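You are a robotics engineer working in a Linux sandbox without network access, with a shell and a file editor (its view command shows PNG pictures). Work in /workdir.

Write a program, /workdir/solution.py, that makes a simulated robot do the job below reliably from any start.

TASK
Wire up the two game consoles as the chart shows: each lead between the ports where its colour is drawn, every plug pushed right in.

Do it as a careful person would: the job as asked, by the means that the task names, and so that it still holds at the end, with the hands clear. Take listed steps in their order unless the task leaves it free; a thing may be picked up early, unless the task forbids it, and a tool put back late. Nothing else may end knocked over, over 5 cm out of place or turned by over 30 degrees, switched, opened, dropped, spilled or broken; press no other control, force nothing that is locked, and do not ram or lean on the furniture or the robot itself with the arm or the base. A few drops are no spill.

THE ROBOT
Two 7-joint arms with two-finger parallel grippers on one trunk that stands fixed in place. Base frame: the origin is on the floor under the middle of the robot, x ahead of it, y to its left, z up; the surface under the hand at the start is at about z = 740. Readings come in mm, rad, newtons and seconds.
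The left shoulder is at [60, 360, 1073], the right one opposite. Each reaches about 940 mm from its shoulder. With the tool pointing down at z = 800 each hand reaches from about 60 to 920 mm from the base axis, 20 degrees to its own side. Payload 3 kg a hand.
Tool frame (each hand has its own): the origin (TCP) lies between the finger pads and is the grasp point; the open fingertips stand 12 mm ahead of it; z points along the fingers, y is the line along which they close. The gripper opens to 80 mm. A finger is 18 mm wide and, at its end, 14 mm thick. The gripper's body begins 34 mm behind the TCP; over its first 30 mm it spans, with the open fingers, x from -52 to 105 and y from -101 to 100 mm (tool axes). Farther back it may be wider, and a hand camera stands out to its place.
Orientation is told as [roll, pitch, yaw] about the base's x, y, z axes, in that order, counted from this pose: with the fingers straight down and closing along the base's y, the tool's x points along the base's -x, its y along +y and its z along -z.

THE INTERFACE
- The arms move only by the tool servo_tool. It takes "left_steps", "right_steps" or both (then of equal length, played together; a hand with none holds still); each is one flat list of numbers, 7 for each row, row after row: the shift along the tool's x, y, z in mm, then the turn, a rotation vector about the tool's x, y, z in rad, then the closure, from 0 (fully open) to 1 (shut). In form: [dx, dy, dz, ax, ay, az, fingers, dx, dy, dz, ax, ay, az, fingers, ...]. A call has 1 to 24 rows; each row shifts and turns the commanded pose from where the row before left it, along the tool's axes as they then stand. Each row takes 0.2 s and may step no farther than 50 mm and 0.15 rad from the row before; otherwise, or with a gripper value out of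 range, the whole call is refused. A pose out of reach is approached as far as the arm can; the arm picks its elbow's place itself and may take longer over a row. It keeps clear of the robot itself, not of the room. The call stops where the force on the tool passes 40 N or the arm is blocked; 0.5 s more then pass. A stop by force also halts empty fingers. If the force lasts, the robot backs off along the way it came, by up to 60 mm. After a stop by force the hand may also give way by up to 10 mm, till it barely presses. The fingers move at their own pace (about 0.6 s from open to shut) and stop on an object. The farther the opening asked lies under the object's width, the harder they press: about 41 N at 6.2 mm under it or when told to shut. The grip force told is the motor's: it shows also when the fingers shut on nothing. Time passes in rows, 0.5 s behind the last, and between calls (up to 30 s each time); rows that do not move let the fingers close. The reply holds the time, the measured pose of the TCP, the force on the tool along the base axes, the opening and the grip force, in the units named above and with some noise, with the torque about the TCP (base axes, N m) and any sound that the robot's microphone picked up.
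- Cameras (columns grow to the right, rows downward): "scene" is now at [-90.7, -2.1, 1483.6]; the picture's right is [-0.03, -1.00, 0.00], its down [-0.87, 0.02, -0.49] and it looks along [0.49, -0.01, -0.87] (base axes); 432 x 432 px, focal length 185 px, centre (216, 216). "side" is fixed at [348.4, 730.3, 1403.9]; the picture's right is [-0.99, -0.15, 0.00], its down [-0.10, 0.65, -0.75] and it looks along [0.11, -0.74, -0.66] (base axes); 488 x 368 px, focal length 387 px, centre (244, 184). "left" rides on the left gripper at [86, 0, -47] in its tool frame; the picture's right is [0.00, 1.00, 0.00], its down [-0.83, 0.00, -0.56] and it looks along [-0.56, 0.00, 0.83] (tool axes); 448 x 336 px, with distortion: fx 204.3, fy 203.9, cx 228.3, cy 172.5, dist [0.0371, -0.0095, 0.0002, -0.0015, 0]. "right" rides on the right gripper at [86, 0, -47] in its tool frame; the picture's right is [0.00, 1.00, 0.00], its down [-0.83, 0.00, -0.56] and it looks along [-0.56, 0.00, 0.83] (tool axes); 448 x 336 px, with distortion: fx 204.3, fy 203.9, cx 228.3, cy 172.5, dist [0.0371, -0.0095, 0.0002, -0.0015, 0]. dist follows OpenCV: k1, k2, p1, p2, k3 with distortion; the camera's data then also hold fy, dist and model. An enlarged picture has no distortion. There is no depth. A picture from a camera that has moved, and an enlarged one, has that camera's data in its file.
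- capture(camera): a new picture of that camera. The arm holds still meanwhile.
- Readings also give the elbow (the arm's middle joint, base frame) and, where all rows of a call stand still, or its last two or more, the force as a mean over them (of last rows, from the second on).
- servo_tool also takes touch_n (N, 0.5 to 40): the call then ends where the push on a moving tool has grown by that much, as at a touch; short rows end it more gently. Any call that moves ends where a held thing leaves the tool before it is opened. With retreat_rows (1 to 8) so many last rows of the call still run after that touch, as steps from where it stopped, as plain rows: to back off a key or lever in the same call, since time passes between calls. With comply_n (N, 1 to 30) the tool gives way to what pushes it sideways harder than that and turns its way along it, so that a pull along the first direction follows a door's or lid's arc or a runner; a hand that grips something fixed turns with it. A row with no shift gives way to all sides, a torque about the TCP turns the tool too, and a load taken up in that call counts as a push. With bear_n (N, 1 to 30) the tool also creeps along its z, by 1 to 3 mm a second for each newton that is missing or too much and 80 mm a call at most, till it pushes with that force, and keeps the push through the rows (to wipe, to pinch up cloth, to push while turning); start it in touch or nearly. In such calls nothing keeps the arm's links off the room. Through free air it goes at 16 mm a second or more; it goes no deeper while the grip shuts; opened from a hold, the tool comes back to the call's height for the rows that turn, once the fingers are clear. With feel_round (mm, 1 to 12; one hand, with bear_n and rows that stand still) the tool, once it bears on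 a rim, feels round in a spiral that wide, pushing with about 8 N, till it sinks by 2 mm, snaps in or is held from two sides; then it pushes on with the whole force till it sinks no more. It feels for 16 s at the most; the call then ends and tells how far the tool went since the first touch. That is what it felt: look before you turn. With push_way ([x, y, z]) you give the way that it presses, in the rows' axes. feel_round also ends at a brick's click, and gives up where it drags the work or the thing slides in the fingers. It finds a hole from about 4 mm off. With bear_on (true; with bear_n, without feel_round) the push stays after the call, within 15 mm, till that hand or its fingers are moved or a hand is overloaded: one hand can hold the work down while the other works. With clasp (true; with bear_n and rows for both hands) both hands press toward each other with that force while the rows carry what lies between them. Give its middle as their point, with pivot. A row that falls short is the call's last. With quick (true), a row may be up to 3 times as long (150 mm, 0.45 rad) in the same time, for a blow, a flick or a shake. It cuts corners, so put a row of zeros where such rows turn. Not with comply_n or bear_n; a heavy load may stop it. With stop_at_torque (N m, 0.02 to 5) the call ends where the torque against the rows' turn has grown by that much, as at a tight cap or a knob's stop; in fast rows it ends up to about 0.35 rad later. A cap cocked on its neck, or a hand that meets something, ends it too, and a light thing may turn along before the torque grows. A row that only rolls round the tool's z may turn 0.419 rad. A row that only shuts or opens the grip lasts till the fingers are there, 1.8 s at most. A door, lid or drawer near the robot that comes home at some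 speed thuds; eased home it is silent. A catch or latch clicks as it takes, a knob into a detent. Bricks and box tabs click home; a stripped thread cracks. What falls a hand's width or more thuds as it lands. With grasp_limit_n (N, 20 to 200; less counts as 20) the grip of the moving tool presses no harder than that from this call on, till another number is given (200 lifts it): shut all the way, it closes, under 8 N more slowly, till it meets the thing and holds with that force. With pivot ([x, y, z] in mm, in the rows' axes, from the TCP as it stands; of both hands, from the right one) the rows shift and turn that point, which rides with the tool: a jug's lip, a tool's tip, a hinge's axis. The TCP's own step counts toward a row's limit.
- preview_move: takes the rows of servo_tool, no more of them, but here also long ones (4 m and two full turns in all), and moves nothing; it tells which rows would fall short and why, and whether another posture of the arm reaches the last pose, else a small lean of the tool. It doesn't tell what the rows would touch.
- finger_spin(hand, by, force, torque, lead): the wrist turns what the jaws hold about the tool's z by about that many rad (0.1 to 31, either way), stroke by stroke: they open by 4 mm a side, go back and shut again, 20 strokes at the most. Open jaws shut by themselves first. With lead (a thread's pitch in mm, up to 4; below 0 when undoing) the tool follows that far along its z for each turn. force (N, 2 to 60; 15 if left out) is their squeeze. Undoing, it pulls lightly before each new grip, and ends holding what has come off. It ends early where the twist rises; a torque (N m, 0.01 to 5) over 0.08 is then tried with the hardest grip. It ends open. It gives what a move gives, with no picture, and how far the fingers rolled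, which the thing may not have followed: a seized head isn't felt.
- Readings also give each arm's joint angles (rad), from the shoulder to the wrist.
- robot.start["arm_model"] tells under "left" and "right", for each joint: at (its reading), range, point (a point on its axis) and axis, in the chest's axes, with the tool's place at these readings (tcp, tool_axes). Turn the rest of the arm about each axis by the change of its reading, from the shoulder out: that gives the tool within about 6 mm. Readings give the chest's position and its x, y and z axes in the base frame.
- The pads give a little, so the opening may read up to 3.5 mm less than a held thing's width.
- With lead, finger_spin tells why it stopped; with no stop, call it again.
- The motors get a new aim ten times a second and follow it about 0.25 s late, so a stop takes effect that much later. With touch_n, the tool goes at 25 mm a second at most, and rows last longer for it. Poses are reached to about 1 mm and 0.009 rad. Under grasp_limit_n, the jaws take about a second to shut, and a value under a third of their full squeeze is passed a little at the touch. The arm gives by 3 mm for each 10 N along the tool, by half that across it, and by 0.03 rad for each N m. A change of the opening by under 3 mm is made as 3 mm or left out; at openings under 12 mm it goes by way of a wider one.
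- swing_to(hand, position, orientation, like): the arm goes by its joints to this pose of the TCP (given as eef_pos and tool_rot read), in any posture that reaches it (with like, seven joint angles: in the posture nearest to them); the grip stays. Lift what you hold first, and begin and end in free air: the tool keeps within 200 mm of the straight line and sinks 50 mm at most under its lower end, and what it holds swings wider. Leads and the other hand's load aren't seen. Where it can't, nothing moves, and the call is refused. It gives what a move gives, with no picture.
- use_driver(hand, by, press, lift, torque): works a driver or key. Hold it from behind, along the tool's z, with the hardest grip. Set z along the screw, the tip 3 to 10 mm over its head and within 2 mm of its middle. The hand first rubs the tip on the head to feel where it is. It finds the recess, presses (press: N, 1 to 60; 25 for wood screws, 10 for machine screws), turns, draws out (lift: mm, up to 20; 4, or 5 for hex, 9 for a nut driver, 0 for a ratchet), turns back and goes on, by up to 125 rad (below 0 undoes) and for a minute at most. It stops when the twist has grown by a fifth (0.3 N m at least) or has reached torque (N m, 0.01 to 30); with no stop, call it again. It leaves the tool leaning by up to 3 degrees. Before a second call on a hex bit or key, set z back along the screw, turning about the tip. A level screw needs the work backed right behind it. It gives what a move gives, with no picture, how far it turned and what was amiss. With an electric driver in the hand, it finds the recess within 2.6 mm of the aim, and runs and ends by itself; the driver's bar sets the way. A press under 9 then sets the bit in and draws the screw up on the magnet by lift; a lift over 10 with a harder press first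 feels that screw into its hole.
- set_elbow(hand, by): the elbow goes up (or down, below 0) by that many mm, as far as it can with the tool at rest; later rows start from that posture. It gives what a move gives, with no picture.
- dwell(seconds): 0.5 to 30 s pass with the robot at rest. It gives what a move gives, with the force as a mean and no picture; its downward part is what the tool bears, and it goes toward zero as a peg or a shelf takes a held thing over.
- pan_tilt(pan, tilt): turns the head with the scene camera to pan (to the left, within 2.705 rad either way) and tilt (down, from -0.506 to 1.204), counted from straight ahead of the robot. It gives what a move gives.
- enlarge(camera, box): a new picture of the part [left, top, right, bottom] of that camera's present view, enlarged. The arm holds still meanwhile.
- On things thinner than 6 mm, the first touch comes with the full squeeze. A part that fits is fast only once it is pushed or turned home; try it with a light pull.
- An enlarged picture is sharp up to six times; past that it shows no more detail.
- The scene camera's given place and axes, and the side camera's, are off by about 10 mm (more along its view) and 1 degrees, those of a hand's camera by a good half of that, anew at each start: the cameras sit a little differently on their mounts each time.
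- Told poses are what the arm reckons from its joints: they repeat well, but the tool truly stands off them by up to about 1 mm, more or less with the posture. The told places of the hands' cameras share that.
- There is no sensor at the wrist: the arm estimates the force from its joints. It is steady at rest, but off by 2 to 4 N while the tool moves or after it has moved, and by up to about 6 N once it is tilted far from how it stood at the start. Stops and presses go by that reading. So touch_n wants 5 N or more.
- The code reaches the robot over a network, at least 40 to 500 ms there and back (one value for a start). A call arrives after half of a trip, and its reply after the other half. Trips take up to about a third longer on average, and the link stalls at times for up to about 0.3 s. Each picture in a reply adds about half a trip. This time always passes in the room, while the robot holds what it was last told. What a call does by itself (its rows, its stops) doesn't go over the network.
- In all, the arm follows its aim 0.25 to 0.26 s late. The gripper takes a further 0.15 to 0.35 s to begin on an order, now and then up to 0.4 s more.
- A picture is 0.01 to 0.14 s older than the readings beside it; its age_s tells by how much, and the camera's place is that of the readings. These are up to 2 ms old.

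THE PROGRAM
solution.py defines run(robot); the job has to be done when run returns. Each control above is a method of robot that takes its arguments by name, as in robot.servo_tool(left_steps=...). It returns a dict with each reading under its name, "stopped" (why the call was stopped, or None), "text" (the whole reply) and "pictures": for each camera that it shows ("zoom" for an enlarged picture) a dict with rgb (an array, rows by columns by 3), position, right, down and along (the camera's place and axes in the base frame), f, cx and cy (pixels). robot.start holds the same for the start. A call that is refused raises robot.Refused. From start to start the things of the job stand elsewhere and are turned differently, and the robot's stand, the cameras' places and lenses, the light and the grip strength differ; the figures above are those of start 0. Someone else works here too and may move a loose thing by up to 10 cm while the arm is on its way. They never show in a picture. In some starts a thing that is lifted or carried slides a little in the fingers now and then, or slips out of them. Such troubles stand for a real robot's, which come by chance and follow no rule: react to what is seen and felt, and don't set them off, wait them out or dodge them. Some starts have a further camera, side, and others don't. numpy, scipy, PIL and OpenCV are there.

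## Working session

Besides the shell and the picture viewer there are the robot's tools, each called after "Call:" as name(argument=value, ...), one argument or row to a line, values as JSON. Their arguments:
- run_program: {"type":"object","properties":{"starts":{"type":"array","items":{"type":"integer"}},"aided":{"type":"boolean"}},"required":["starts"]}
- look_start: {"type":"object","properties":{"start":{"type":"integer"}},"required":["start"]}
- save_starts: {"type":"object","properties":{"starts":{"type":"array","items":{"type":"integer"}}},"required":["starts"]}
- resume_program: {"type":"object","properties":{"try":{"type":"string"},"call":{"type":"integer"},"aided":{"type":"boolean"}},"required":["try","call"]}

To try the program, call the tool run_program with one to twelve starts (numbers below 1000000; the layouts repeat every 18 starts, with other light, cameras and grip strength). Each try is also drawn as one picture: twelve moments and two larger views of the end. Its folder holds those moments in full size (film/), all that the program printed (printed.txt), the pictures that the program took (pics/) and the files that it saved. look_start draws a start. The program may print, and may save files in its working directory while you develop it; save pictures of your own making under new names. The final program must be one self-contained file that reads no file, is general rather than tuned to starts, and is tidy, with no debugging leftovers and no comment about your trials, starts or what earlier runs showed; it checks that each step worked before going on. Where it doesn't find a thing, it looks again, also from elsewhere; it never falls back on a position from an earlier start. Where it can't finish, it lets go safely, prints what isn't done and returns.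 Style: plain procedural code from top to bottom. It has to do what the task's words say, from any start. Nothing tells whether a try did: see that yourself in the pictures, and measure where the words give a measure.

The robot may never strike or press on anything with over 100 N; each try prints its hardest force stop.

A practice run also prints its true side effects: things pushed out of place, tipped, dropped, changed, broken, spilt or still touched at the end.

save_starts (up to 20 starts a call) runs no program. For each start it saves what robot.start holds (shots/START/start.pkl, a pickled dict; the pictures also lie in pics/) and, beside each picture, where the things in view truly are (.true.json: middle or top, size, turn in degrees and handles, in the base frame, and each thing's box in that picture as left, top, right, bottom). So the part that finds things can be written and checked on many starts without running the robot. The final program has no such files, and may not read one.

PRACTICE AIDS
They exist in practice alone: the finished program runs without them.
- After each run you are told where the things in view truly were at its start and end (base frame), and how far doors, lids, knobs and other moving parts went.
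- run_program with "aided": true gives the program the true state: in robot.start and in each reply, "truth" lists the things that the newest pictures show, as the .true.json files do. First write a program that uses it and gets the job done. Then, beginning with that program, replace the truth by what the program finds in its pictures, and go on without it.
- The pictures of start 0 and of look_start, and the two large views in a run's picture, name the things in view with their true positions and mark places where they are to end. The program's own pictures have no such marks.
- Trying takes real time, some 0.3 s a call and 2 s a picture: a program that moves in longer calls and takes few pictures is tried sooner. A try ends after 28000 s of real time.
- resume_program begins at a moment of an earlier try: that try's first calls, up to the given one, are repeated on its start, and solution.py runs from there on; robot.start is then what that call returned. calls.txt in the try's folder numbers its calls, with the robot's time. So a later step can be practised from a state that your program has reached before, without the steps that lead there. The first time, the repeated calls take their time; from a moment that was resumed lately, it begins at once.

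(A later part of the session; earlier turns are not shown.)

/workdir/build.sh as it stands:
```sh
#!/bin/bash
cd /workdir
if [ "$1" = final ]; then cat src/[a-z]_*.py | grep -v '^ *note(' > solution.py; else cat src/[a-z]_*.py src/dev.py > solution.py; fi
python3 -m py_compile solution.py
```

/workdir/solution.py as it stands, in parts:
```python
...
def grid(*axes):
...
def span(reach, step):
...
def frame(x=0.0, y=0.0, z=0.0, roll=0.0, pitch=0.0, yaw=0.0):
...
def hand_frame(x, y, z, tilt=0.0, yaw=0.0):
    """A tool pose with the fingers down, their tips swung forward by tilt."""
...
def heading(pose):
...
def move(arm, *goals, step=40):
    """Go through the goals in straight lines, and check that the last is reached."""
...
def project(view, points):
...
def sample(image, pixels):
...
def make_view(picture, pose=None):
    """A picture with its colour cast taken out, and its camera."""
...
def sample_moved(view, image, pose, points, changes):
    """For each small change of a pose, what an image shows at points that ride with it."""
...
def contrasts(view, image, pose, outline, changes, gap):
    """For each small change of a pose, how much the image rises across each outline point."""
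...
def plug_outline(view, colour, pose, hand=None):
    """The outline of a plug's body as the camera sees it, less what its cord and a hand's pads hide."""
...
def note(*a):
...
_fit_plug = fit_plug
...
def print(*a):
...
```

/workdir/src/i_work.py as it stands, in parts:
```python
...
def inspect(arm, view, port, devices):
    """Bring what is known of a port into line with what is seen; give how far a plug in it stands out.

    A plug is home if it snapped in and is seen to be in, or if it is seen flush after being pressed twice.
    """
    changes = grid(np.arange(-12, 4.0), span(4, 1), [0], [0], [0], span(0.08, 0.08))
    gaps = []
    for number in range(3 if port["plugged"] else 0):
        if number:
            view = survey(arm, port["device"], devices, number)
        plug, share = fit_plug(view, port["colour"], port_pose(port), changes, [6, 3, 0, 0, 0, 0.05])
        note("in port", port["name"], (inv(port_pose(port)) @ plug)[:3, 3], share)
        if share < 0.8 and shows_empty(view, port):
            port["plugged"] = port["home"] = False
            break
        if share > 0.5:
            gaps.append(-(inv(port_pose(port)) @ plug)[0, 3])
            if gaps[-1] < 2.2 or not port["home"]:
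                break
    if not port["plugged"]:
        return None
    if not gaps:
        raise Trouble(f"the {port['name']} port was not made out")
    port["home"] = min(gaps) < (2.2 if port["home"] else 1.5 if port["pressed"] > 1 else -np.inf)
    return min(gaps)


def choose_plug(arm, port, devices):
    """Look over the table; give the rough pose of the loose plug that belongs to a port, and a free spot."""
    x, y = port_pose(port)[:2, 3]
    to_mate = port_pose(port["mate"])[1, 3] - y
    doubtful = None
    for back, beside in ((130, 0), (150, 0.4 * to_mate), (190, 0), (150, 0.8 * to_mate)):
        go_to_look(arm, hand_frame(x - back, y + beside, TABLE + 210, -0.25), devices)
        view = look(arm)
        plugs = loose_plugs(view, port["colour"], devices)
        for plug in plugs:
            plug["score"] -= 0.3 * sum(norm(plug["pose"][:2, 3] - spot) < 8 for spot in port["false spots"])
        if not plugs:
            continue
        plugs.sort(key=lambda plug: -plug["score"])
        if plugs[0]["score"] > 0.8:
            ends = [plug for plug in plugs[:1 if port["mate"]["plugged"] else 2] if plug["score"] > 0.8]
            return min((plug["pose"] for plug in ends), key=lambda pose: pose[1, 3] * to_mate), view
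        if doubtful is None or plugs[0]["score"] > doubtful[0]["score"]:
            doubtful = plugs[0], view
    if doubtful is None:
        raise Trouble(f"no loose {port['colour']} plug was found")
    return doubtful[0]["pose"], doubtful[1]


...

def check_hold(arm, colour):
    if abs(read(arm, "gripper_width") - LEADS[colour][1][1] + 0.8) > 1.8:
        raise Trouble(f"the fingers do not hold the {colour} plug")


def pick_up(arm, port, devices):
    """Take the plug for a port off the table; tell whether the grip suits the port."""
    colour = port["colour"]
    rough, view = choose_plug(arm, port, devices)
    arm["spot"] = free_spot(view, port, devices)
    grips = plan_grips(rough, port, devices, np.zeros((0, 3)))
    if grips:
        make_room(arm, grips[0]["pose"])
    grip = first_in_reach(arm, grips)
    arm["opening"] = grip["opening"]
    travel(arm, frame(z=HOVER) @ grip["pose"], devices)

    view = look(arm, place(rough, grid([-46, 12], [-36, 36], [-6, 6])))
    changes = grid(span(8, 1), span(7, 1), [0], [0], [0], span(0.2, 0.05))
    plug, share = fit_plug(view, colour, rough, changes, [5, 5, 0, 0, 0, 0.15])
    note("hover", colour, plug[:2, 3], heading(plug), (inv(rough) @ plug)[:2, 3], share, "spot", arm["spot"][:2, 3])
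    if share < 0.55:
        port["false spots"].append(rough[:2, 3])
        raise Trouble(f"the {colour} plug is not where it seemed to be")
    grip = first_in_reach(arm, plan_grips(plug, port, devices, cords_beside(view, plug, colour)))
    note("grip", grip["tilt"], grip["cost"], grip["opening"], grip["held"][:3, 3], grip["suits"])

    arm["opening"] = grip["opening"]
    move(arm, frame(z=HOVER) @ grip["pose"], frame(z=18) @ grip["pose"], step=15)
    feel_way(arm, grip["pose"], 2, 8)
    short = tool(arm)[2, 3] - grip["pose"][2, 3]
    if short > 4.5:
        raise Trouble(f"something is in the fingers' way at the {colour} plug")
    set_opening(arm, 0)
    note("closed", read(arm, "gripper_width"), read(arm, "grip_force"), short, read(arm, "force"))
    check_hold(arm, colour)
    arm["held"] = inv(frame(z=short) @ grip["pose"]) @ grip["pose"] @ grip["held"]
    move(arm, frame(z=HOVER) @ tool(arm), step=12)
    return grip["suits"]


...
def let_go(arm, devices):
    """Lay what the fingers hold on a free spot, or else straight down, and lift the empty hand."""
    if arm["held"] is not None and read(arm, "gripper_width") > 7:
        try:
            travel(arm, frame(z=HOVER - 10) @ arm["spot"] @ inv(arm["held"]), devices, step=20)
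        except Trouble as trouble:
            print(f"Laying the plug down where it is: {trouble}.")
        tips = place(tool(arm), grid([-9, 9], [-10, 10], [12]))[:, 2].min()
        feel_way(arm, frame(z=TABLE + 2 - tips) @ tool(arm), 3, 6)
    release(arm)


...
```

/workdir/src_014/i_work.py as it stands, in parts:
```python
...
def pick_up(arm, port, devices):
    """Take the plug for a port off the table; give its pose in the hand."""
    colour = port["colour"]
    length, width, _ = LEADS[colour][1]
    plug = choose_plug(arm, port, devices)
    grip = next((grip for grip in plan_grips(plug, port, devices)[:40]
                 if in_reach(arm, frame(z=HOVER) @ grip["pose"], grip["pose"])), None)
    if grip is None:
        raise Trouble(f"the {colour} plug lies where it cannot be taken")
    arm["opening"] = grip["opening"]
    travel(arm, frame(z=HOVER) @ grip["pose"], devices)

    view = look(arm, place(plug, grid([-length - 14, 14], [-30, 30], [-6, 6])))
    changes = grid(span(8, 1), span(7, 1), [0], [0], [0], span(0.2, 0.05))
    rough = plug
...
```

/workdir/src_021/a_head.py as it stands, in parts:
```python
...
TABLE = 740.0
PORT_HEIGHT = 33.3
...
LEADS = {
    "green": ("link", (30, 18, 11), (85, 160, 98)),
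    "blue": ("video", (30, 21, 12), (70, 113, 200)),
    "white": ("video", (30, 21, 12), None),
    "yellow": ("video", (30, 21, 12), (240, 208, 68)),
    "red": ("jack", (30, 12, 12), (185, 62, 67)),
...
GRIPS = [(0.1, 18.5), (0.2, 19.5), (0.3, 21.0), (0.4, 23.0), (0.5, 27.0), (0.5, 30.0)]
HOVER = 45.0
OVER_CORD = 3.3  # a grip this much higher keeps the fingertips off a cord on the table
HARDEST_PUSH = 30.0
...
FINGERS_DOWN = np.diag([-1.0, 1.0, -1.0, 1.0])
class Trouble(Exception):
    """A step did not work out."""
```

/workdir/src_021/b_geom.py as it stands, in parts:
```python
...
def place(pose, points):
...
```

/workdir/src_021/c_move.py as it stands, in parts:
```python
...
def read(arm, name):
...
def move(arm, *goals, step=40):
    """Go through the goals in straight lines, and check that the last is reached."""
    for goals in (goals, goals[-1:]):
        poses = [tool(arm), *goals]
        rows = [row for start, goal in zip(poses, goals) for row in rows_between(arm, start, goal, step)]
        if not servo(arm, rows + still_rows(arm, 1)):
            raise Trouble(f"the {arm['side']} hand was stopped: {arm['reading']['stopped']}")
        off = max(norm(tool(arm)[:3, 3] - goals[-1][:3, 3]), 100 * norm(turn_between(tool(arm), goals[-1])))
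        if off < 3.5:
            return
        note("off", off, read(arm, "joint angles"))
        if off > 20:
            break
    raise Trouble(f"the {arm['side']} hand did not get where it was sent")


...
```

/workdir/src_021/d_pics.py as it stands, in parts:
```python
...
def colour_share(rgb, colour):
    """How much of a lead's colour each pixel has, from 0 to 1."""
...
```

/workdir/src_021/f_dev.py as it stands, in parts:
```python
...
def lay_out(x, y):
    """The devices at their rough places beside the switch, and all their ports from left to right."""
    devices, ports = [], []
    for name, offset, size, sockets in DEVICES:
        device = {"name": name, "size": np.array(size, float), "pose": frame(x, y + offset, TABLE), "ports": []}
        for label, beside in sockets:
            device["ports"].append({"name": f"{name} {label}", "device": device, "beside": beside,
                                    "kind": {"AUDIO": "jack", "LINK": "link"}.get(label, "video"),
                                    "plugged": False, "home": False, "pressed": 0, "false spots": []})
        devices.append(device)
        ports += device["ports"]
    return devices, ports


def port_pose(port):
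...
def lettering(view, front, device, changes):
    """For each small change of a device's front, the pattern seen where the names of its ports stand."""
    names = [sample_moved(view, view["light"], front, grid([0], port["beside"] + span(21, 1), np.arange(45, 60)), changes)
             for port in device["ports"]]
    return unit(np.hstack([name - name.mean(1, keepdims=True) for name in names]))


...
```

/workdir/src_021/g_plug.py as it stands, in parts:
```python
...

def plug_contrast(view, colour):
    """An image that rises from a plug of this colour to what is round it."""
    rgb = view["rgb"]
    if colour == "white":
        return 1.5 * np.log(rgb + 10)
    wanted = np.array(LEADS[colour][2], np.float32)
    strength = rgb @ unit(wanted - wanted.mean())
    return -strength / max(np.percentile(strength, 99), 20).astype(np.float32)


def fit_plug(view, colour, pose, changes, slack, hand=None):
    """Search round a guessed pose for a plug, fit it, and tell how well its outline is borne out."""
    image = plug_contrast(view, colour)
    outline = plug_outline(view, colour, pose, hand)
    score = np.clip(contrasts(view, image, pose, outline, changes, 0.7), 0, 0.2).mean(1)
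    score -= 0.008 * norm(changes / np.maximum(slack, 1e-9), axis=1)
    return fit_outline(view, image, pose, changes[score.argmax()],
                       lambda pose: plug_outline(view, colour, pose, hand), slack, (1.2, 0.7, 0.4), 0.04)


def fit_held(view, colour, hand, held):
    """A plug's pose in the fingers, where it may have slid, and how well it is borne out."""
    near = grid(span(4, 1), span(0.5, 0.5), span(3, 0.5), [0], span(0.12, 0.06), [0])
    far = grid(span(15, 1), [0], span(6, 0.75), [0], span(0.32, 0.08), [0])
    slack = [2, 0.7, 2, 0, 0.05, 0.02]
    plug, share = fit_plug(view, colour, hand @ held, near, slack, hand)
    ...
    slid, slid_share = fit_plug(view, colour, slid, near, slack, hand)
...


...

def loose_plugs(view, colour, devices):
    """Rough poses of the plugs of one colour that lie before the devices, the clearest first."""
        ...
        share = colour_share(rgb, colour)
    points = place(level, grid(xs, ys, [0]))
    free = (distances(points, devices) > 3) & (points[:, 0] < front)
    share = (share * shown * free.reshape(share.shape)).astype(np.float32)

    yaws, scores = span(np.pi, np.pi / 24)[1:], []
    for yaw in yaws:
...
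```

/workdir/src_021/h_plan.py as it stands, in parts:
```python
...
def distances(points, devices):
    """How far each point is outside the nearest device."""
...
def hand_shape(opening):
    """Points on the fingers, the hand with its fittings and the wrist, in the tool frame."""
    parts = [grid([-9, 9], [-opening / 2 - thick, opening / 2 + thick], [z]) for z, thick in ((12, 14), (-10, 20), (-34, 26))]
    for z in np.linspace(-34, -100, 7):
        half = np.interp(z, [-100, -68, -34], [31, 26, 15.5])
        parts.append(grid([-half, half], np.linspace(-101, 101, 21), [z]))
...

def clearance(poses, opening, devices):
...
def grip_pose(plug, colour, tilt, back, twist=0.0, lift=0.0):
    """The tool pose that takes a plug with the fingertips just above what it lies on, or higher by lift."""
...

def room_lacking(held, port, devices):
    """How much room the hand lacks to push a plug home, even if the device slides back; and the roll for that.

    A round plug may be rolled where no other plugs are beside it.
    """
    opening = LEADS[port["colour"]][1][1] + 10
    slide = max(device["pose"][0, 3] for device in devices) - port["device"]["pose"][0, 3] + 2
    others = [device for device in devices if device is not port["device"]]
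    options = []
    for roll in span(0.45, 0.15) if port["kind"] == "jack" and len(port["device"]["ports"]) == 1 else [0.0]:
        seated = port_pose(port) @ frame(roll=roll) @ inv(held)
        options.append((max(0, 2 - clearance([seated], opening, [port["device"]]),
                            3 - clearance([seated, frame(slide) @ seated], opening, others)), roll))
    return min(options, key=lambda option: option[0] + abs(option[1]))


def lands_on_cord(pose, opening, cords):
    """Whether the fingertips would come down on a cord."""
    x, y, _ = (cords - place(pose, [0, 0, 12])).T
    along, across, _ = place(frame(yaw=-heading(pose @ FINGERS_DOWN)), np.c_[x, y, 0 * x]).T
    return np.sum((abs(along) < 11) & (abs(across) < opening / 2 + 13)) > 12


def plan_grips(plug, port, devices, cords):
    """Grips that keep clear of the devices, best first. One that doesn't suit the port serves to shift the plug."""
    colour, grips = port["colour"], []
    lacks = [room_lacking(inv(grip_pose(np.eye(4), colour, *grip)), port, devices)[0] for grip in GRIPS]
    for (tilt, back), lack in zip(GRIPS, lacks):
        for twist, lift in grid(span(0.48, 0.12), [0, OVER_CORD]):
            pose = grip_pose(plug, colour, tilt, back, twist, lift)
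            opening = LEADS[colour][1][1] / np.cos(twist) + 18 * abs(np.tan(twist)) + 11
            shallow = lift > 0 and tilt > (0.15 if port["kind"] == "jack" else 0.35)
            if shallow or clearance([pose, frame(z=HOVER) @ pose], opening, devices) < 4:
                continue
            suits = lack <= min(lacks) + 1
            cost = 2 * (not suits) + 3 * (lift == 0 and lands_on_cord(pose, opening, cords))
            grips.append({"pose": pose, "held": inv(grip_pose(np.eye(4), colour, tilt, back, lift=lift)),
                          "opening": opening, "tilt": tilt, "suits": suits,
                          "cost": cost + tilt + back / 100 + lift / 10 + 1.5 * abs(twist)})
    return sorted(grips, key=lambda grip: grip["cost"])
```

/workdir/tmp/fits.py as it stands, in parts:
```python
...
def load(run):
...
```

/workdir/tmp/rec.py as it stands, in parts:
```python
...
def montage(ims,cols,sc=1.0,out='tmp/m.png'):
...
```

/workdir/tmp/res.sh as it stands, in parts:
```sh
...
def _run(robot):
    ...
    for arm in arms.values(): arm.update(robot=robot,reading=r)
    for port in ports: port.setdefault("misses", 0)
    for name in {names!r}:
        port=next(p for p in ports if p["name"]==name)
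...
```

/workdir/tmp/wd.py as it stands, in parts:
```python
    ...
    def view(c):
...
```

```bash
cd /workdir && cat > tmp/w5.py <<'E'
import sys,pickle; sys.path[:0]=['/workdir','/workdir/tmp']
import numpy as np,cv2
np.set_printoptions(precision=2,suppress=True,linewidth=200)
R=pickle.load(open('tmp/w2.pkl','rb'))
def f(rgb):
    g=rgb.min(2);body=np.median(g[34:57,21:36]);return body/np.median(g[20:71,3:54]),body
T=np.array([f(r[3]) for r in R if r[1]]);F=np.array([f(r[3]) for r in R if not r[1]])
print(np.sort(T[:,0])[:20],np.median(T[:,0]),np.percentile(T[:,1],[0,50,90,100]));print(np.percentile(F[:,0],[50,75,90,95,99]))
E
python3 tmp/w5.py
cat > tmp/w6.py <<'E'
import sys,pickle; sys.path[:0]=['/workdir','/workdir/tmp']
import solution as S,numpy as np,cv2
np.set_printoptions(precision=2,suppress=True,linewidth=200)
S.note=lambda *a:0
O,H=pickle.load(open('tmp/wd.pkl','rb'))
def truthpose(h,xy):
    T=[t for t in h['truth'] if t['name']==h['colour']+' plug' and t['centre'][2]<760]
    for t in T:
        p=S.frame(*t['centre'],yaw=np.radians(t['yaw']+90))@S.frame(16)
        if np.linalg.norm(p[:2,3]-xy)<12: return p
ch=S.grid(S.span(8,1),S.span(7,1),[0],[0],[0],S.span(0.2,0.05))
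S.plug_contrast=lambda v,c:-1.2*v['light']
def pres(v,p):
    o=S.plug_outline(v,'white',p);rise=S.contrasts(v,-v['light'],p,o,np.zeros((1,6)),1.0)[0]
    x,y,z=o[0].T;rear=x<-20;out=[]
    for s in(1,-1):
        out+=[np.median(rise[rear&(s*y>9.5)]),np.median(rise[rear&(s*y>0)&(s*y<9.5)])]
    return out
tr=[];fa=[];fb=[]
for h in H:
    v=S.make_view(h['pic'],h['pose']);rough=S.frame(*h['xy'],746,yaw=h['yaw'])@S.frame(*-h['off'])
    if h['colour']!='white' and h['call']%4: continue
    p,sh=S._fit_plug(v,'white',rough,ch,[5,5,0,0,0,.15]);t=truthpose(h,rough[:2,3])
    (fb if h['colour']!='white' else fa if t is None else tr).append(pres(v,p)+[sh])
tr,fa,fb=map(np.array,(tr,fa,fb))
print(np.percentile(tr,[0,5,50],axis=0));print(fa);print(np.sort(fb[:,:4].min(1))[::-1][:10],len(fb))
E
python3 tmp/w6.py
```

```text
[1.12 1.17 1.17 1.18 1.19 1.19 1.2  1.2  1.2  1.21 1.21 1.21 1.21 1.21 1.22 1.22 1.22 1.22 1.23 1.23] 1.2808274 [147.05 208.7  238.4  252.48]
[1.14 1.2  1.28 1.33 1.41]
[[0.33 0.47 0.24 0.49 0.46]
 [0.42 0.51 0.28 0.53 0.63]
 [0.53 0.63 0.45 0.64 0.88]]
[[ 0.02  0.07  0.17  0.11  0.3 ]
 [-0.03  0.    0.12 -0.03  0.36]
 [-0.04 -0.02  0.05  0.01  0.3 ]
 [ 0.01 -0.03  0.01 -0.03  0.25]
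 [-0.06 -0.06 -0.   -0.07  0.15]
 [-0.01 -0.02 -0.03 -0.01  0.25]
 [-0.01  0.    0.06 -0.01  0.21]
 [ 0.57  0.03 -0.02 -0.    0.18]
 [-0.02 -0.02  0.03  0.01  0.29]
 [ 0.01 -0.03  0.05 -0.03  0.29]
 [-0.01  0.02  0.27 -0.01  0.47]]
[0.27 0.23 0.22 0.22 0.18 0.16 0.15 0.13 0.13 0.12] 63
```

```bash
cd /workdir && python3 - <<'E'
s=open('src/g_plug.py').read()
old=s[s.index('    if colour == "white":\n        grey = np.clip(rgb.min(2)'):s.index('    yaws, scores = span')]
new='''    points = place(level, grid(xs, ys, [0]))
    free = shown & ((distances(points, devices) > 3) & (points[:, 0] < front)).reshape(shown.shape)
    share = (free * (white_share(rgb, free) if colour == "white" else colour_share(rgb, colour))).astype(np.float32)

'''
s=s.replace(old,new)
s=s.replace('''def loose_plugs(''','''def white_share(rgb, free):
    """How clearly each point of a map is lighter than the bare table round it, from 0 to 1."""
    grey = np.clip(0.8 * rgb.mean(2), 0, 255)
    plain = free & (np.ptp(rgb, axis=2) < 0.25 * grey)
    either_way = 255 * (np.indices(grey.shape).sum(0) % 2)  # leaves a median as it is
    table = cv2.medianBlur(np.where(plain, grey, either_way).astype(np.uint8), 51) + 1.0
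    return plain * np.clip((grey / table - 1.04) / 0.08, 0, 1)


def loose_plugs(''')
open('src/g_plug.py','w').write(s)
E
./build.sh; OMP_NUM_THREADS=1 python3 tmp/w1.py white
```

```text
200 true [0.81 0.89 0.91 0.92 0.93 0.95] false [0.   0.   0.   0.68 0.76 0.9 ]
low true [(0.81, '015_start5', 200, [543.0, -105.0]), (0.84, '021_start41', 202, [541.0, -107.0]), (0.89, '017_start19', 171, [463.0, -247.0]), (0.9, '015_start13', 172, [444.0, -250.0]), (0.91, '015_start10', 169, [539.0, -216.0]), (0.91, '015_start2', 169, [555.0, -285.0])]
high false [(0.9, '015_start2', 441, [608.0, -74.0]), (0.79, '015_start2', 358, [590.0, -758.0]), (0.77, '015_start2', 403, [598.0, -393.0]), (0.76, '021_start46', 355, [584.0, -769.0]), (0.76, '015_start7', 339, [588.0, -708.0]), (0.75, '015_start2', 403, [609.0, -218.0]), (0.74, '015_start3', 341, [472.0, -706.0]), (0.73, '017_start14', 384, [694.0, -758.0])]
missed []
```

```bash
cd /workdir && python3 - <<'E'
def sub(f,*pairs):
    s=open(f).read()
    for a,b in pairs:
        assert s.count(a)==1,(f,a,s.count(a))
        s=s.replace(a,b)
    open(f,'w').write(s)
sub('src/g_plug.py',
('def plug_contrast(view, colour):','def plug_contrast(view, colour, on_table):'),
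('        return 1.5 * np.log(rgb + 10)\n','        return -1.2 * view["light"] if on_table else 1.5 * np.log(rgb + 10)\n'),
('    image = plug_contrast(view, colour)\n','    image = plug_contrast(view, colour, pose[2, 3] < TABLE + 10)\n'),
('def fit_held(','''def lies_there(view, colour, pose):
    """Whether a plug lies at a pose: its top has its colour, or if it is white, its rear stands out."""
    _, (length, width, thickness), _ = LEADS[colour]
    top = grid(np.linspace(5 - length, -5, 11), span(width / 4, 1), [thickness / 2])
    rgb = sample(view["rgb"], project(view, place(pose, top)))
    if colour != "white":
        return colour_share(rgb, colour).mean() > 0.6
    outline = plug_outline(view, colour, pose)
    rise = contrasts(view, -view["light"], pose, outline, np.zeros((1, 6)), 1.0)[0, outline[0][:, 0] < -20]
    return np.percentile(rise, 30) > 0.12 and np.ptp(rgb.mean(0)) < 0.25 * rgb.mean()


def fit_held('''))
sub('src/c_move.py',('        if off > 20:\n','        if off > 20 or norm(read(arm, "force")) > 12:\n'))
sub('src/a_head.py',('HOVER = 45.0\n','''# Ways to take it by the boot behind its body, only to get it out of a tight place.
BOOT_GRIPS = [(0.1, 42.0), (0.3, 45.0), (0.5, 48.0)]
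BOOT_WIDTH = 7.0
HOVER = 45.0
'''))
s=open('src/h_plan.py').read()
a=s.index('def room_lacking(')
s=s[:a]+'''def room_lacking(held, port, devices):
    """How much room the hand lacks to push a plug home, even if the device slides back; and the roll for that.

    A round plug may be rolled where no other plugs are beside it.
    """
    own, opening = port["device"], LEADS[port["colour"]][1][1] + 10
    others = [device for device in devices if device is not own]
    slid = frame(max(device["pose"][0, 3] for device in devices) + 2,
                 place(own["pose"], [own["size"][0], 0, 0])[1] + port["beside"], TABLE + PORT_HEIGHT)
    options = []
    for roll in span(0.45, 0.15) if port["kind"] == "jack" and len(own["ports"]) == 1 else [0.0]:
        poses = [pose @ frame(roll=roll) @ inv(held) for pose in (port_pose(port), slid)]
        options.append((max(0, 2 - clearance(poses[:1], opening, [own]), 3 - clearance(poses, opening, others)), roll))
    return min(options, key=lambda option: option[0] + abs(option[1]))


def lands_on_cord(pose, opening, cords):
    """Whether the fingertips would come down on a cord."""
    x, y, _ = (cords - place(pose, [0, 0, 12])).T
    along, across, _ = place(frame(yaw=-heading(pose @ FINGERS_DOWN)), np.c_[x, y, 0 * x]).T
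    return np.sum((abs(along) < 11) & (abs(across) < opening / 2 + 13)) > 12


def can_come_down(pose, opening, devices):
    """Whether the hand can come straight down to a pose, clear of the devices and of the plugs in them."""
    below = grid(np.arange(-42.0, 1, 6), [-10, 0, 10], np.arange(-30.0, 7, 6))
    for port in (port for device in devices for port in device["ports"] if port["plugged"]):
        x, y, z = place(inv(pose) @ port_pose(port), below).T
        if np.any((abs(x) < 11) & (abs(y) < opening / 2 + 18) & (z < 14)):
            return False
    return clearance([pose, frame(z=HOVER) @ pose], opening, devices) >= 4


def plan_grips(plug, port, devices, cords):
    """Grips that keep clear of the devices, best first. One that doesn't suit the port serves to shift the plug."""
    colour, grips = port["colour"], []
    lacks = [room_lacking(inv(grip_pose(np.eye(4), colour, *grip)), port, devices)[0] for grip in GRIPS]
    for (tilt, back), lack in itertools.zip_longest(GRIPS + BOOT_GRIPS, lacks):
        by_boot = lack is None
        width = BOOT_WIDTH if by_boot else LEADS[colour][1][1]
        suits = not by_boot and lack <= min(lacks) + 1
        for twist, lift in grid(span(0.48, 0.12), [0, OVER_CORD]):
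            pose = grip_pose(plug, colour, tilt, back, twist, lift)
            opening = width / np.cos(twist) + 18 * abs(np.tan(twist)) + 11
            shallow = lift > 0 and (by_boot or tilt > (0.15 if port["kind"] == "jack" else 0.35))
            if shallow or not can_come_down(pose, opening, devices):
                continue
            cost = (2 * (not suits) + 3 * (lift == 0 and lands_on_cord(pose, opening, cords))
                    + 10 * (by_boot != port["hemmed in"]) + tilt + back / 100 + lift / 10 + 1.5 * abs(twist))
            grips.append({"pose": pose, "held": inv(grip_pose(np.eye(4), colour, tilt, back, lift=lift)),
                          "width": width, "opening": opening, "suits": suits, "cost": cost})
    return sorted(grips, key=lambda grip: grip["cost"])


'''
open('src/h_plan.py','w').write(s)
sub('src/f_dev.py',('"pressed": 0, "false spots": []})','"pressed": 0,\n                                    "hemmed in": False, "false spots": []})'))
sub('src/i_work.py',
('''def check_hold(arm, colour):
    if abs(read(arm, "gripper_width") - LEADS[colour][1][1] + 0.8) > 1.8:
        raise Trouble(f"the fingers do not hold the {colour} plug")
''','''def check_hold(arm, width):
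    if not -3 < read(arm, "gripper_width") - width < 1:
        raise Trouble("the fingers do not hold the plug")
'''),
('''    plug, share = fit_plug(view, colour, rough, changes, [5, 5, 0, 0, 0, 0.15])
    note("hover", colour, plug[:2, 3], heading(plug), (inv(rough) @ plug)[:2, 3], share, "spot", arm["spot"][:2, 3])
    if share < 0.55:
''','''    plug, _ = fit_plug(view, colour, rough, changes, [5, 5, 0, 0, 0, 0.15])
    note("hover", colour, plug[:2, 3], heading(plug), (inv(rough) @ plug)[:2, 3], _, "spot", arm["spot"][:2, 3])
    if not lies_there(view, colour, plug):
'''),
('note("grip", grip["tilt"], ','note("grip", np.arcsin(grip["pose"][:2, 2] @ grip["pose"][:2, 2]) ** .5, '),
('''    if short > 4.5:
        raise Trouble(f"something''','''    port["hemmed in"] = short > 4.5 and not port["hemmed in"]
    if short > 4.5:
        raise Trouble(f"something'''),
('''    check_hold(arm, colour)
    arm["held"] = inv(''','''    check_hold(arm, grip["width"])
    arm["held"] = inv('''),
('''    check_hold(arm, colour)
    body =''','''    check_hold(arm, LEADS[colour][1][1])
    body ='''),
('''    check_hold(arm, colour)
    port["pressed"]''','''    check_hold(arm, LEADS[colour][1][1])
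    port["pressed"]'''),
('read(arm, "gripper_width") > 7:','read(arm, "gripper_width") > 3:'),
('1.5 if port["pressed"] > 1 else','1.5 if port["pressed"] > 2 else'),
('after being pressed twice.','after being pressed three times.'))
sub('tmp/res.sh',('port.setdefault("misses", 0)','port.setdefault("hemmed in", False)'))
E
./build.sh; cat > tmp/w7.py <<'E'
import sys,pickle; sys.path[:0]=['/workdir','/workdir/tmp']
import solution as S,numpy as np,cv2
S.note=lambda *a:0
O,H=pickle.load(open('tmp/wd.pkl','rb'))
ch=S.grid(S.span(8,1),S.span(7,1),[0],[0],[0],S.span(0.2,0.05));n=0
for h in H:
    v=S.make_view(h['pic'],h['pose']);rough=S.frame(*h['xy'],740+S.LEADS[h['colour']][1][2]/2,yaw=h['yaw'])@S.frame(*-h['off'])
    real=any(t['name']==h['colour']+' plug' and t['centre'][2]<760 and np.linalg.norm(S.place(rough,[-16,0,0])[:2]-t['centre'][:2])<12 for t in h['truth'])
    p,sh=S._fit_plug(v,h['colour'],rough,ch,[5,5,0,0,0,.15]);n+=1
    if S.lies_there(v,h['colour'],p)!=real: print(h['run'],h['call'],h['colour'],real,sh)
print(n)
E
python3 tmp/w7.py; tmp/res.sh 021_start53 268 "switch IN 2"
```

```text
015_start13 370 red False 0.3411764705882353
015_start17 343 red False 0.26744186046511625
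015_start3 415 red False 0.3493975903614458
015_start5 414 red False 0.32142857142857145
399
```

Call:
resume_program(
  try="021_start53",
  call=268,
  aided=true,
)

```text
start 53: the program ran to its end; ended at 416 s after 32 calls; force stops 0; side effects: none; picture: runs/023_start53/film.png
truly, at the start (base frame, mm): yellow lead middle [302.0, 212.0, 741.0]; yellow plug middle [460.0, 392.0, 746.0], turned -96.0 degrees; yellow plug middle [423.0, 4.0, 747.0], turned -97.0 degrees; green lead middle [411.0, 248.0, 743.0]; green plug middle [464.0, 330.0, 745.0], turned -63.0 degrees; green plug middle [509.0, 241.0, 745.0], turned -63.0 degrees; blue lead middle [407.0, 153.0, 743.0]; blue plug middle [498.0, 184.0, 746.0], turned -100.0 degrees; blue plug middle [481.0, 92.0, 746.0], turned -100.0 degrees; red lead middle [336.0, -217.0, 742.0]; red plug middle [481.0, -41.0, 746.0], turned -92.0 degrees; red plug middle [470.0, -401.0, 746.0], turned -92.0 degrees; white lead middle [419.0, -24.0, 744.0]; white plug middle [512.0, 25.0, 746.0], turned -94.0 degrees; white plug middle [495.0, -86.0, 746.0], turned -92.0 degrees; small monitor middle [675.0, -218.0, 841.0], turned -90.0 degrees
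truly, at the end (base frame, mm): yellow lead middle [423.0, 221.0, 750.0]; yellow plug middle [560.0, 430.0, 774.0], turned -90.0 degrees; yellow plug middle [559.0, 40.0, 774.0], turned -90.0 degrees; green lead middle [476.0, 311.0, 762.0]; green plug middle [559.0, 360.0, 774.0], turned -90.0 degrees; green plug middle [560.0, 260.0, 774.0], turned -90.0 degrees; blue lead middle [477.0, 143.0, 763.0]; blue plug middle [560.0, 190.0, 774.0], turned -90.0 degrees; blue plug middle [560.0, 97.0, 774.0], turned -90.0 degrees; red lead middle [342.0, -226.0, 742.0]; red plug middle [490.0, -126.0, 746.0], turned -121.0 degrees; red plug middle [470.0, -401.0, 746.0], turned -92.0 degrees; white lead middle [476.0, -130.0, 760.0]; white plug middle [560.0, -77.0, 773.0], turned -90.0 degrees; white plug middle [559.0, -187.0, 774.0], turned -91.0 degrees; video switch middle [641.0, 10.0, 773.0], turned -90.0 degrees
0 remarks; ['switch IN 2 True']
```

```bash
cd /workdir; grep -v '  push' runs/023_start53/log.txt | cut -c1-150; python3 - <<'E'
import sys,pickle; sys.path[:0]=['/workdir','/workdir/tmp']
import rec
O,H=pickle.load(open('tmp/wd.pkl','rb'))
rec.montage([(h['run']+str(h['call']),h['pic']['rgb'],1) for h in H if (h['run'],h['call']) in [('015_start13',370),('015_start17',343),('015_start3',415),('015_start5',414)]],4,.6)
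E
```

```text
[1] ===== switch IN 2 yellow left 0
[3] front switch [575.23  10.04] -0.00 0.35 0.81
[3] lettering switch [575.73   9.54] 0.01 0.98
[5] loose yellow [482.59 -99.37] -0.39 0.95
[8] hover yellow [ 483.61 -100.06] -0.40 [ 1.21 -0.24] 0.40 spot [513.47  39.  ]
[9] grip 0.20 0.72 32.00 [-16.64   0.    16.07] True
[12] closed 20.2 26.3 0.95 [1.1 0.1 3.2]
[16] held yellow [ 0.32  0.21 -0.37] [-0.02  4.54  0.99] 1.00 lack 0 roll 0.00
[16] port switch IN 2 [0.   0.41 0.17] [575.46  39.95 773.47] 0.50 1.00
[21] lined [-10.03  -0.35  -0.01] [ 0.8 -0.3  1.9] [ 0.39  0.57  0.14  2.16 -0.77  0.27  1.23]
[27] heard: snap
[28]   eased [-1.73 -0.12  0.19] [-4.9  1.  -0.6]
[32] front switch [576.92   9.63] -0.03 0.33 0.64
[32] lettering switch [575.67   9.68] 0.01 0.97
[32] in port switch IN 2 [-0.53  0.29  0.  ] 1.00
[32] SAID switch IN 2 True
```

View /workdir/tmp/m.png

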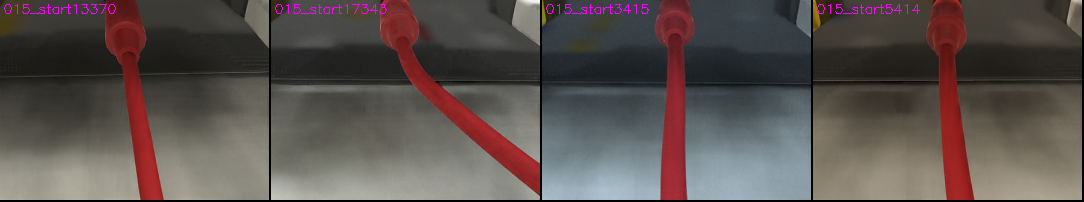

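```bash
cd /workdir && cat > tmp/sub.py <<'E'
def sub(f,*pairs):
    s=open(f).read()
    for a,b in pairs:
        assert s.count(a)==1,(f,a,s.count(a))
        s=s.replace(a,b)
    open(f,'w').write(s)
E
python3 - <<'E'
import sys; sys.path[:0]=['tmp']
from sub import sub
sub('src/g_plug.py',
('its top has its colour','its body has its colour'),
('''    _, (length, width, thickness), _ = LEADS[colour]
    top = grid(np.linspace(5 - length, -5, 11), span(width / 4, 1), [thickness / 2])
    rgb = sample(view["rgb"], project(view, place(pose, top)))
''','''    length, width, _ = LEADS[colour][1]
    body = grid(np.linspace(3 - length, -3, 12), span(width / 2 - 1, 1), [2])
    rgb = sample(view["rgb"], project(view, place(pose, body)))
'''),('colour).mean() > 0.6','colour).mean() > 0.65'))
sub('tmp/res.sh',('    for name in {names!r}:','    {sys.argv[4] if len(sys.argv)>4 else "pass"}\n    for name in {names!r}:'))
E
./build.sh; python3 tmp/w7.py; tmp/res.sh 021_start53 268 "switch IN 2,switch AUDIO" 'for p in ports: p["hemmed in"]=True'
```

```text
015_start17 343 red False 0.26744186046511625
399
```

Call:
resume_program(
  try="021_start53",
  call=268,
  aided=true,
)

```text
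start 53: the program ran to its end; ended at 517 s after 100 calls; force stops 0; side effects: none; picture: runs/024_start53/film.png
truly, at the start (base frame, mm): yellow lead middle [302.0, 212.0, 741.0]; yellow plug middle [460.0, 392.0, 746.0], turned -96.0 degrees; yellow plug middle [423.0, 4.0, 747.0], turned -97.0 degrees; green lead middle [411.0, 248.0, 743.0]; green plug middle [464.0, 330.0, 745.0], turned -63.0 degrees; green plug middle [509.0, 241.0, 745.0], turned -63.0 degrees; blue lead middle [407.0, 153.0, 743.0]; blue plug middle [498.0, 184.0, 746.0], turned -100.0 degrees; blue plug middle [481.0, 92.0, 746.0], turned -100.0 degrees; red lead middle [336.0, -217.0, 742.0]; red plug middle [481.0, -41.0, 746.0], turned -92.0 degrees; red plug middle [470.0, -401.0, 746.0], turned -92.0 degrees; white lead middle [419.0, -24.0, 744.0]; white plug middle [512.0, 25.0, 746.0], turned -94.0 degrees; white plug middle [495.0, -86.0, 746.0], turned -92.0 degrees; small monitor middle [675.0, -218.0, 841.0], turned -90.0 degrees
truly, at the end (base frame, mm): yellow lead middle [419.0, 227.0, 750.0]; yellow plug middle [560.0, 430.0, 774.0], turned -90.0 degrees; yellow plug middle [559.0, 40.0, 774.0], turned -89.0 degrees; green lead middle [476.0, 311.0, 762.0]; green plug middle [559.0, 360.0, 774.0], turned -90.0 degrees; green plug middle [560.0, 260.0, 774.0], turned -90.0 degrees; blue lead middle [477.0, 143.0, 763.0]; blue plug middle [560.0, 190.0, 774.0], turned -90.0 degrees; blue plug middle [560.0, 97.0, 774.0], turned -90.0 degrees; red lead middle [379.0, -218.0, 746.0]; red plug middle [563.0, -20.0, 774.0], turned -90.0 degrees; red plug middle [470.0, -401.0, 746.0], turned -91.0 degrees; white lead middle [487.0, -98.0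, 764.0]; white plug middle [560.0, -76.0, 773.0], turned -94.0 degrees; white plug middle [559.0, -186.0, 774.0], turned -94.0 degrees; video switch middle [641.0, 10.0, 773.0], turned -90.0 degrees
3 remarks; ['switch AUDIO True']
```

```bash
cd /workdir; grep -vE '  push|front|lettering' runs/024_start53/log.txt | cut -c1-150
```

```text
[1] ===== switch IN 2 yellow left 0
[5] loose yellow [482.82 -99.5 ] -0.39 0.95
[8] hover yellow [482.68 -99.96] -0.40 [ 0.05 -0.48] 0.42 spot [513.68  38.69]
[9] grip 0.10 5.52 18.00 [-40.95   0.    12.59] False
[12] closed 6.4 21.8 3.36 [ 0.5 -2.4  8.6]
[13] off 4.01 [ 0.41  0.59  0.41  2.1  -0.62  0.46  0.91]
[14] SAID At the switch IN 2: the yellow plug has to be laid down and taken anew.
[14] TROUBLE the yellow plug has to be laid down and taken anew
[16] STOPPED servo_tool stopped in row 14 (left hand): the force on the tool changed by as much as was asked; the commanded pose now lies on the row's
[18] ===== switch IN 2 yellow left 1
[22] loose yellow [511.99  41.97] 0.13 0.92
[25] hover yellow [511.23  39.45] 0.08 [-1.09 -2.39] 1.00 spot [514.25  -8.89]
[26] grip 0.10 0.29 32.00 [-17.57   0.    10.24] True
[29] closed 20.2 26.3 0.16 [ 0.3 -1.2  1.7]
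[33] held yellow [-0.38  0.03 -0.26] [ 0.   -0.35  0.25] 1.00 lack 0 roll 0.00
[33] port switch IN 2 [ 0.    0.33 -0.18] [575.91  39.87 773.12] 0.50 1.00
[38] lined [-10.4    1.06   0.1 ] [ 0.9 -1.7  1.6] [ 0.3   0.6   0.25  2.11 -0.5   0.41  0.97]
[44] heard: snap
[45]   eased [-2.19 -0.03  0.84] [-4.9 -0.2  2. ]
[49] in port switch IN 2 [-0.08  0.6   0.  ] 1.00
[49] SAID switch IN 2 True
[50] ===== switch AUDIO red right 0
[54] loose red [ 496.52 -134.08] -0.65 0.98
[54] loose red [ 509.52 -145.08] -0.65 0.57
[57] hover red [ 495.27 -133.48] -0.67 [-1.36 -0.29] 1.00 spot [514.84 -20.75]
[58] grip 0.30 5.75 18.00 [-40.12   0.    22.59] False
[61] closed 5.9 25.3 -0.92 [0.1 1.4 1.3]
[62] SAID At the switch AUDIO: the red plug has to be laid down and taken anew.
[62] TROUBLE the red plug has to be laid down and taken anew
[64] STOPPED servo_tool stopped in row 13 (right hand): the force on the tool changed by as much as was asked; the commanded pose now lies on the row'
[66] ===== switch AUDIO red right 1
[70] loose red [521.09 -26.8 ] 0.39 0.96
[70] loose red [456.37 -53.29] -2.75 0.63
[70] loose red [537.09 -20.8 ] 0.39 0.56
[73] hover red [520.12 -27.65] 0.33 [-1.22 -0.41] 0.71 spot [474.33  -1.81]
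[74] grip 0.39 3.63 23.00 [-17.23   0.    18.31] True
[77] closed 10.9 25.8 0.04 [-0.5  0.6  1. ]
[81] held red [-0.13  0.11 -0.65] [-0.01  8.68  0.33] 0.93 lack 0 roll 0.00
[81] port switch AUDIO [ 0.    0.41 -0.41] [576.49 -19.51 772.89] 0.50 1.00
[86] lined [-13.74   0.12  -0.04] [-0.7 -1.8  1. ] [ 1.24  0.7  -0.6   2.26 -0.28 -0.08  1.1 ]
[95] heard: snap
[96]   eased [-1.77  0.13  0.19] [-5.9 -0.1  0.4]
[100] in port switch AUDIO [-0.02  0.34  0.  ] 1.00
[100] SAID switch AUDIO True
```

```bash
cd /workdir; python3 - <<'E'
import sys; sys.path[:0]=['tmp']
from sub import sub
sub('src/i_work.py',
('''    port["hemmed in"] = short > 4.5 and not port["hemmed in"]
''',''),
('''    arm["opening"] = grip["opening"]
    move(arm, frame(z=HOVER) @ grip["pose"], frame(z=18)''','''    port["by boot"] = not port["by boot"]  # should this kind of grip fail, the other comes next
    arm["opening"] = grip["opening"]
    move(arm, frame(z=HOVER) @ grip["pose"], frame(z=18)'''),
('''    check_hold(arm, grip["width"])
''','''    check_hold(arm, grip["width"])
    port["by boot"] = False
'''),
('''    doubtful = None
''','''    across = (-150, np.inf) if arm["side"] == "left" else (-np.inf, 150)
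    doubtful = None
'''),
('hand_frame(x - back, y + beside, TABLE + 210, -0.25)','hand_frame(x - back, np.clip(y + beside, *across), TABLE + 210, -0.25)'),
('''port, and a free spot."""''','''port, and the view."""'''))
sub('src/h_plan.py',('port["hemmed in"]','port["by boot"]'),
('''    parts = [grid([-9, 9], [-opening / 2 - thick, opening / 2 + thick], [z]) for z, thick in ((12, 14), (-10, 20), (-34, 26))]
''','''    parts = [grid([-9, 9], [-opening / 2 - thick, opening / 2 + thick], [z])
             for z, thick in ((12, 14), (-10, 20), (-34, 26))]
'''))
sub('src/f_dev.py',('"hemmed in"','"by boot"'),
('''    names = [sample_moved(view, view["light"], front, grid([0], port["beside"] + span(21, 1), np.arange(45, 60)), changes)
             for port in device["ports"]]
''','''    fields = [grid([0], port["beside"] + span(21, 1), np.arange(45, 60)) for port in device["ports"]]
    names = [sample_moved(view, view["light"], front, field, changes) for field in fields]
'''))
sub('tmp/res.sh',('"hemmed in"','"by boot"'))
E
./build.sh final; awk 'length>120{print FNR": "length}' solution.py; wc -l solution.py; python3 -m pyflakes solution.py 2>&1 | head; grep -n 'note\|truth\|open(' solution.py; sed -n '/^def push/,/^def connect/p' solution.py; ./build.sh
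```

```text
1213 solution.py
python3.13: No module named pyflakes
def push(arm, port, home, held):
    """Push in short strides till the plug snaps in or goes no farther, ease off and let go.

    The hand sags under the load, so it is raised to keep the plug level, and rocked if the plug sticks.
    A device that stands askew swings about its back when it is pushed, and the hand swings with it.
    """
    device, rest, way = port["device"], read(arm, "force"), home[:3, 0]
    length = device["size"][0]
    hardest = np.clip(0.8 * read(arm, "grip_force") + 2, 23, HARDEST_PUSH)
    rocking = [0.8, 0.8, -0.8, -0.8, -0.8, 0.8, 0.8, 0.8, 0.8]
    stride, rise, swing, raised = 1.5 if port["plugged"] else 4.5, 0.0, 0.0, 0.0
    aim = depth = (tool(arm) @ held - home)[:3, 3] @ way
    for _ in range(80):
        back = frame(*place(home, [depth + length, 0, 0]))
        turn = back @ frame(yaw=swing) @ inv(back)
        home, device["pose"] = turn @ home, turn @ device["pose"]
        way, aim, raised = home[:3, 0], aim + stride, raised + rise
        goal = frame(*(stride * way + [0, 0, rise])) @ turn @ tool(arm)
        ran = servo(arm, rows_between(arm, tool(arm), goal, 0.75) + still_rows(arm, 2))
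        depth, aside, height = (tool(arm) @ held - home)[:3, 3] @ frame(yaw=heading(home))[:3, :3]
        load = (rest - read(arm, "force")) @ way
        snapped = "snap" in arm["reading"]["text"]
        if snapped or not ran or not rocking or aim > 50:
            break
        if load > 11 and depth < -0.85 * TIPS[port["kind"]] and not port["plugged"]:
            move(arm, frame(*(-15 * way)) @ tool(arm), step=5)
            raise Trouble(f"the {port['colour']} plug did not enter the port")
        stride = np.clip((hardest - load) / 3, 0, 1.5)
        swing = np.clip(-aside / length, -0.02, 0.02) if abs(aside) > 1.1 and load > 8 else 0.0
        rise = rocking.pop(0) if load > hardest - 4 and not swing else np.clip(-0.6 * height, 0, 0.5) * (raised < 2)
    if ran and load > 4:
        goal = frame(*(-(0.7 if snapped else 1.0) * np.clip(aim - depth, 1, 0.4 * load) * way)) @ tool(arm)
        servo(arm, rows_between(arm, tool(arm), goal, 1) + still_rows(arm, 1))
    port["plugged"], port["home"] = True, snapped or "snap" in arm["reading"]["text"]
    device["pose"] = device["pose"] @ frame(max(depth, 0))
    release(arm)


def insert(arm, port, devices):
    """Fetch a port's plug and push it in."""
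    if not pick_up(arm, port, devices):
        raise Trouble(f"the {port['colour']} plug has to be laid down and taken anew")
    home = sight(arm, port, devices)
    line_up(arm, home, TIPS[port["kind"]])
    push(arm, port, home, arm["held"])


def press_in(arm, port, gap, devices):
    """Grip a plug that is part way in, square to its port and farther back if room is short, and push it home."""
    colour = port["colour"]
    holds = [inv(grip_pose(np.eye(4), colour, tilt, back + 3, lift=-5)) for tilt, back in GRIPS + [(0.5, 33)]]
    held = min(holds, key=lambda held: room_lacking(held, port, devices)[0])
    home = port_pose(port) @ frame(roll=room_lacking(held, port, devices)[1])
    pose = home @ frame(-gap) @ inv(held)
    arm["opening"] = LEADS[colour][1][1] + 14
    make_room(arm, pose)
    travel(arm, pose @ frame(z=-HOVER), devices)
    if feel_way(arm, pose, 3, 8) > 4:
        raise Trouble("something is in the fingers' way")
    move(arm, pose, step=5)
    set_opening(arm, 0)
    check_hold(arm, LEADS[colour][1][1])
    port["pressed"] += 1
    push(arm, port, frame(z=(tool(arm) - pose)[2, 3] + DROOP) @ home, held)


def connect(arm, port, devices):
```

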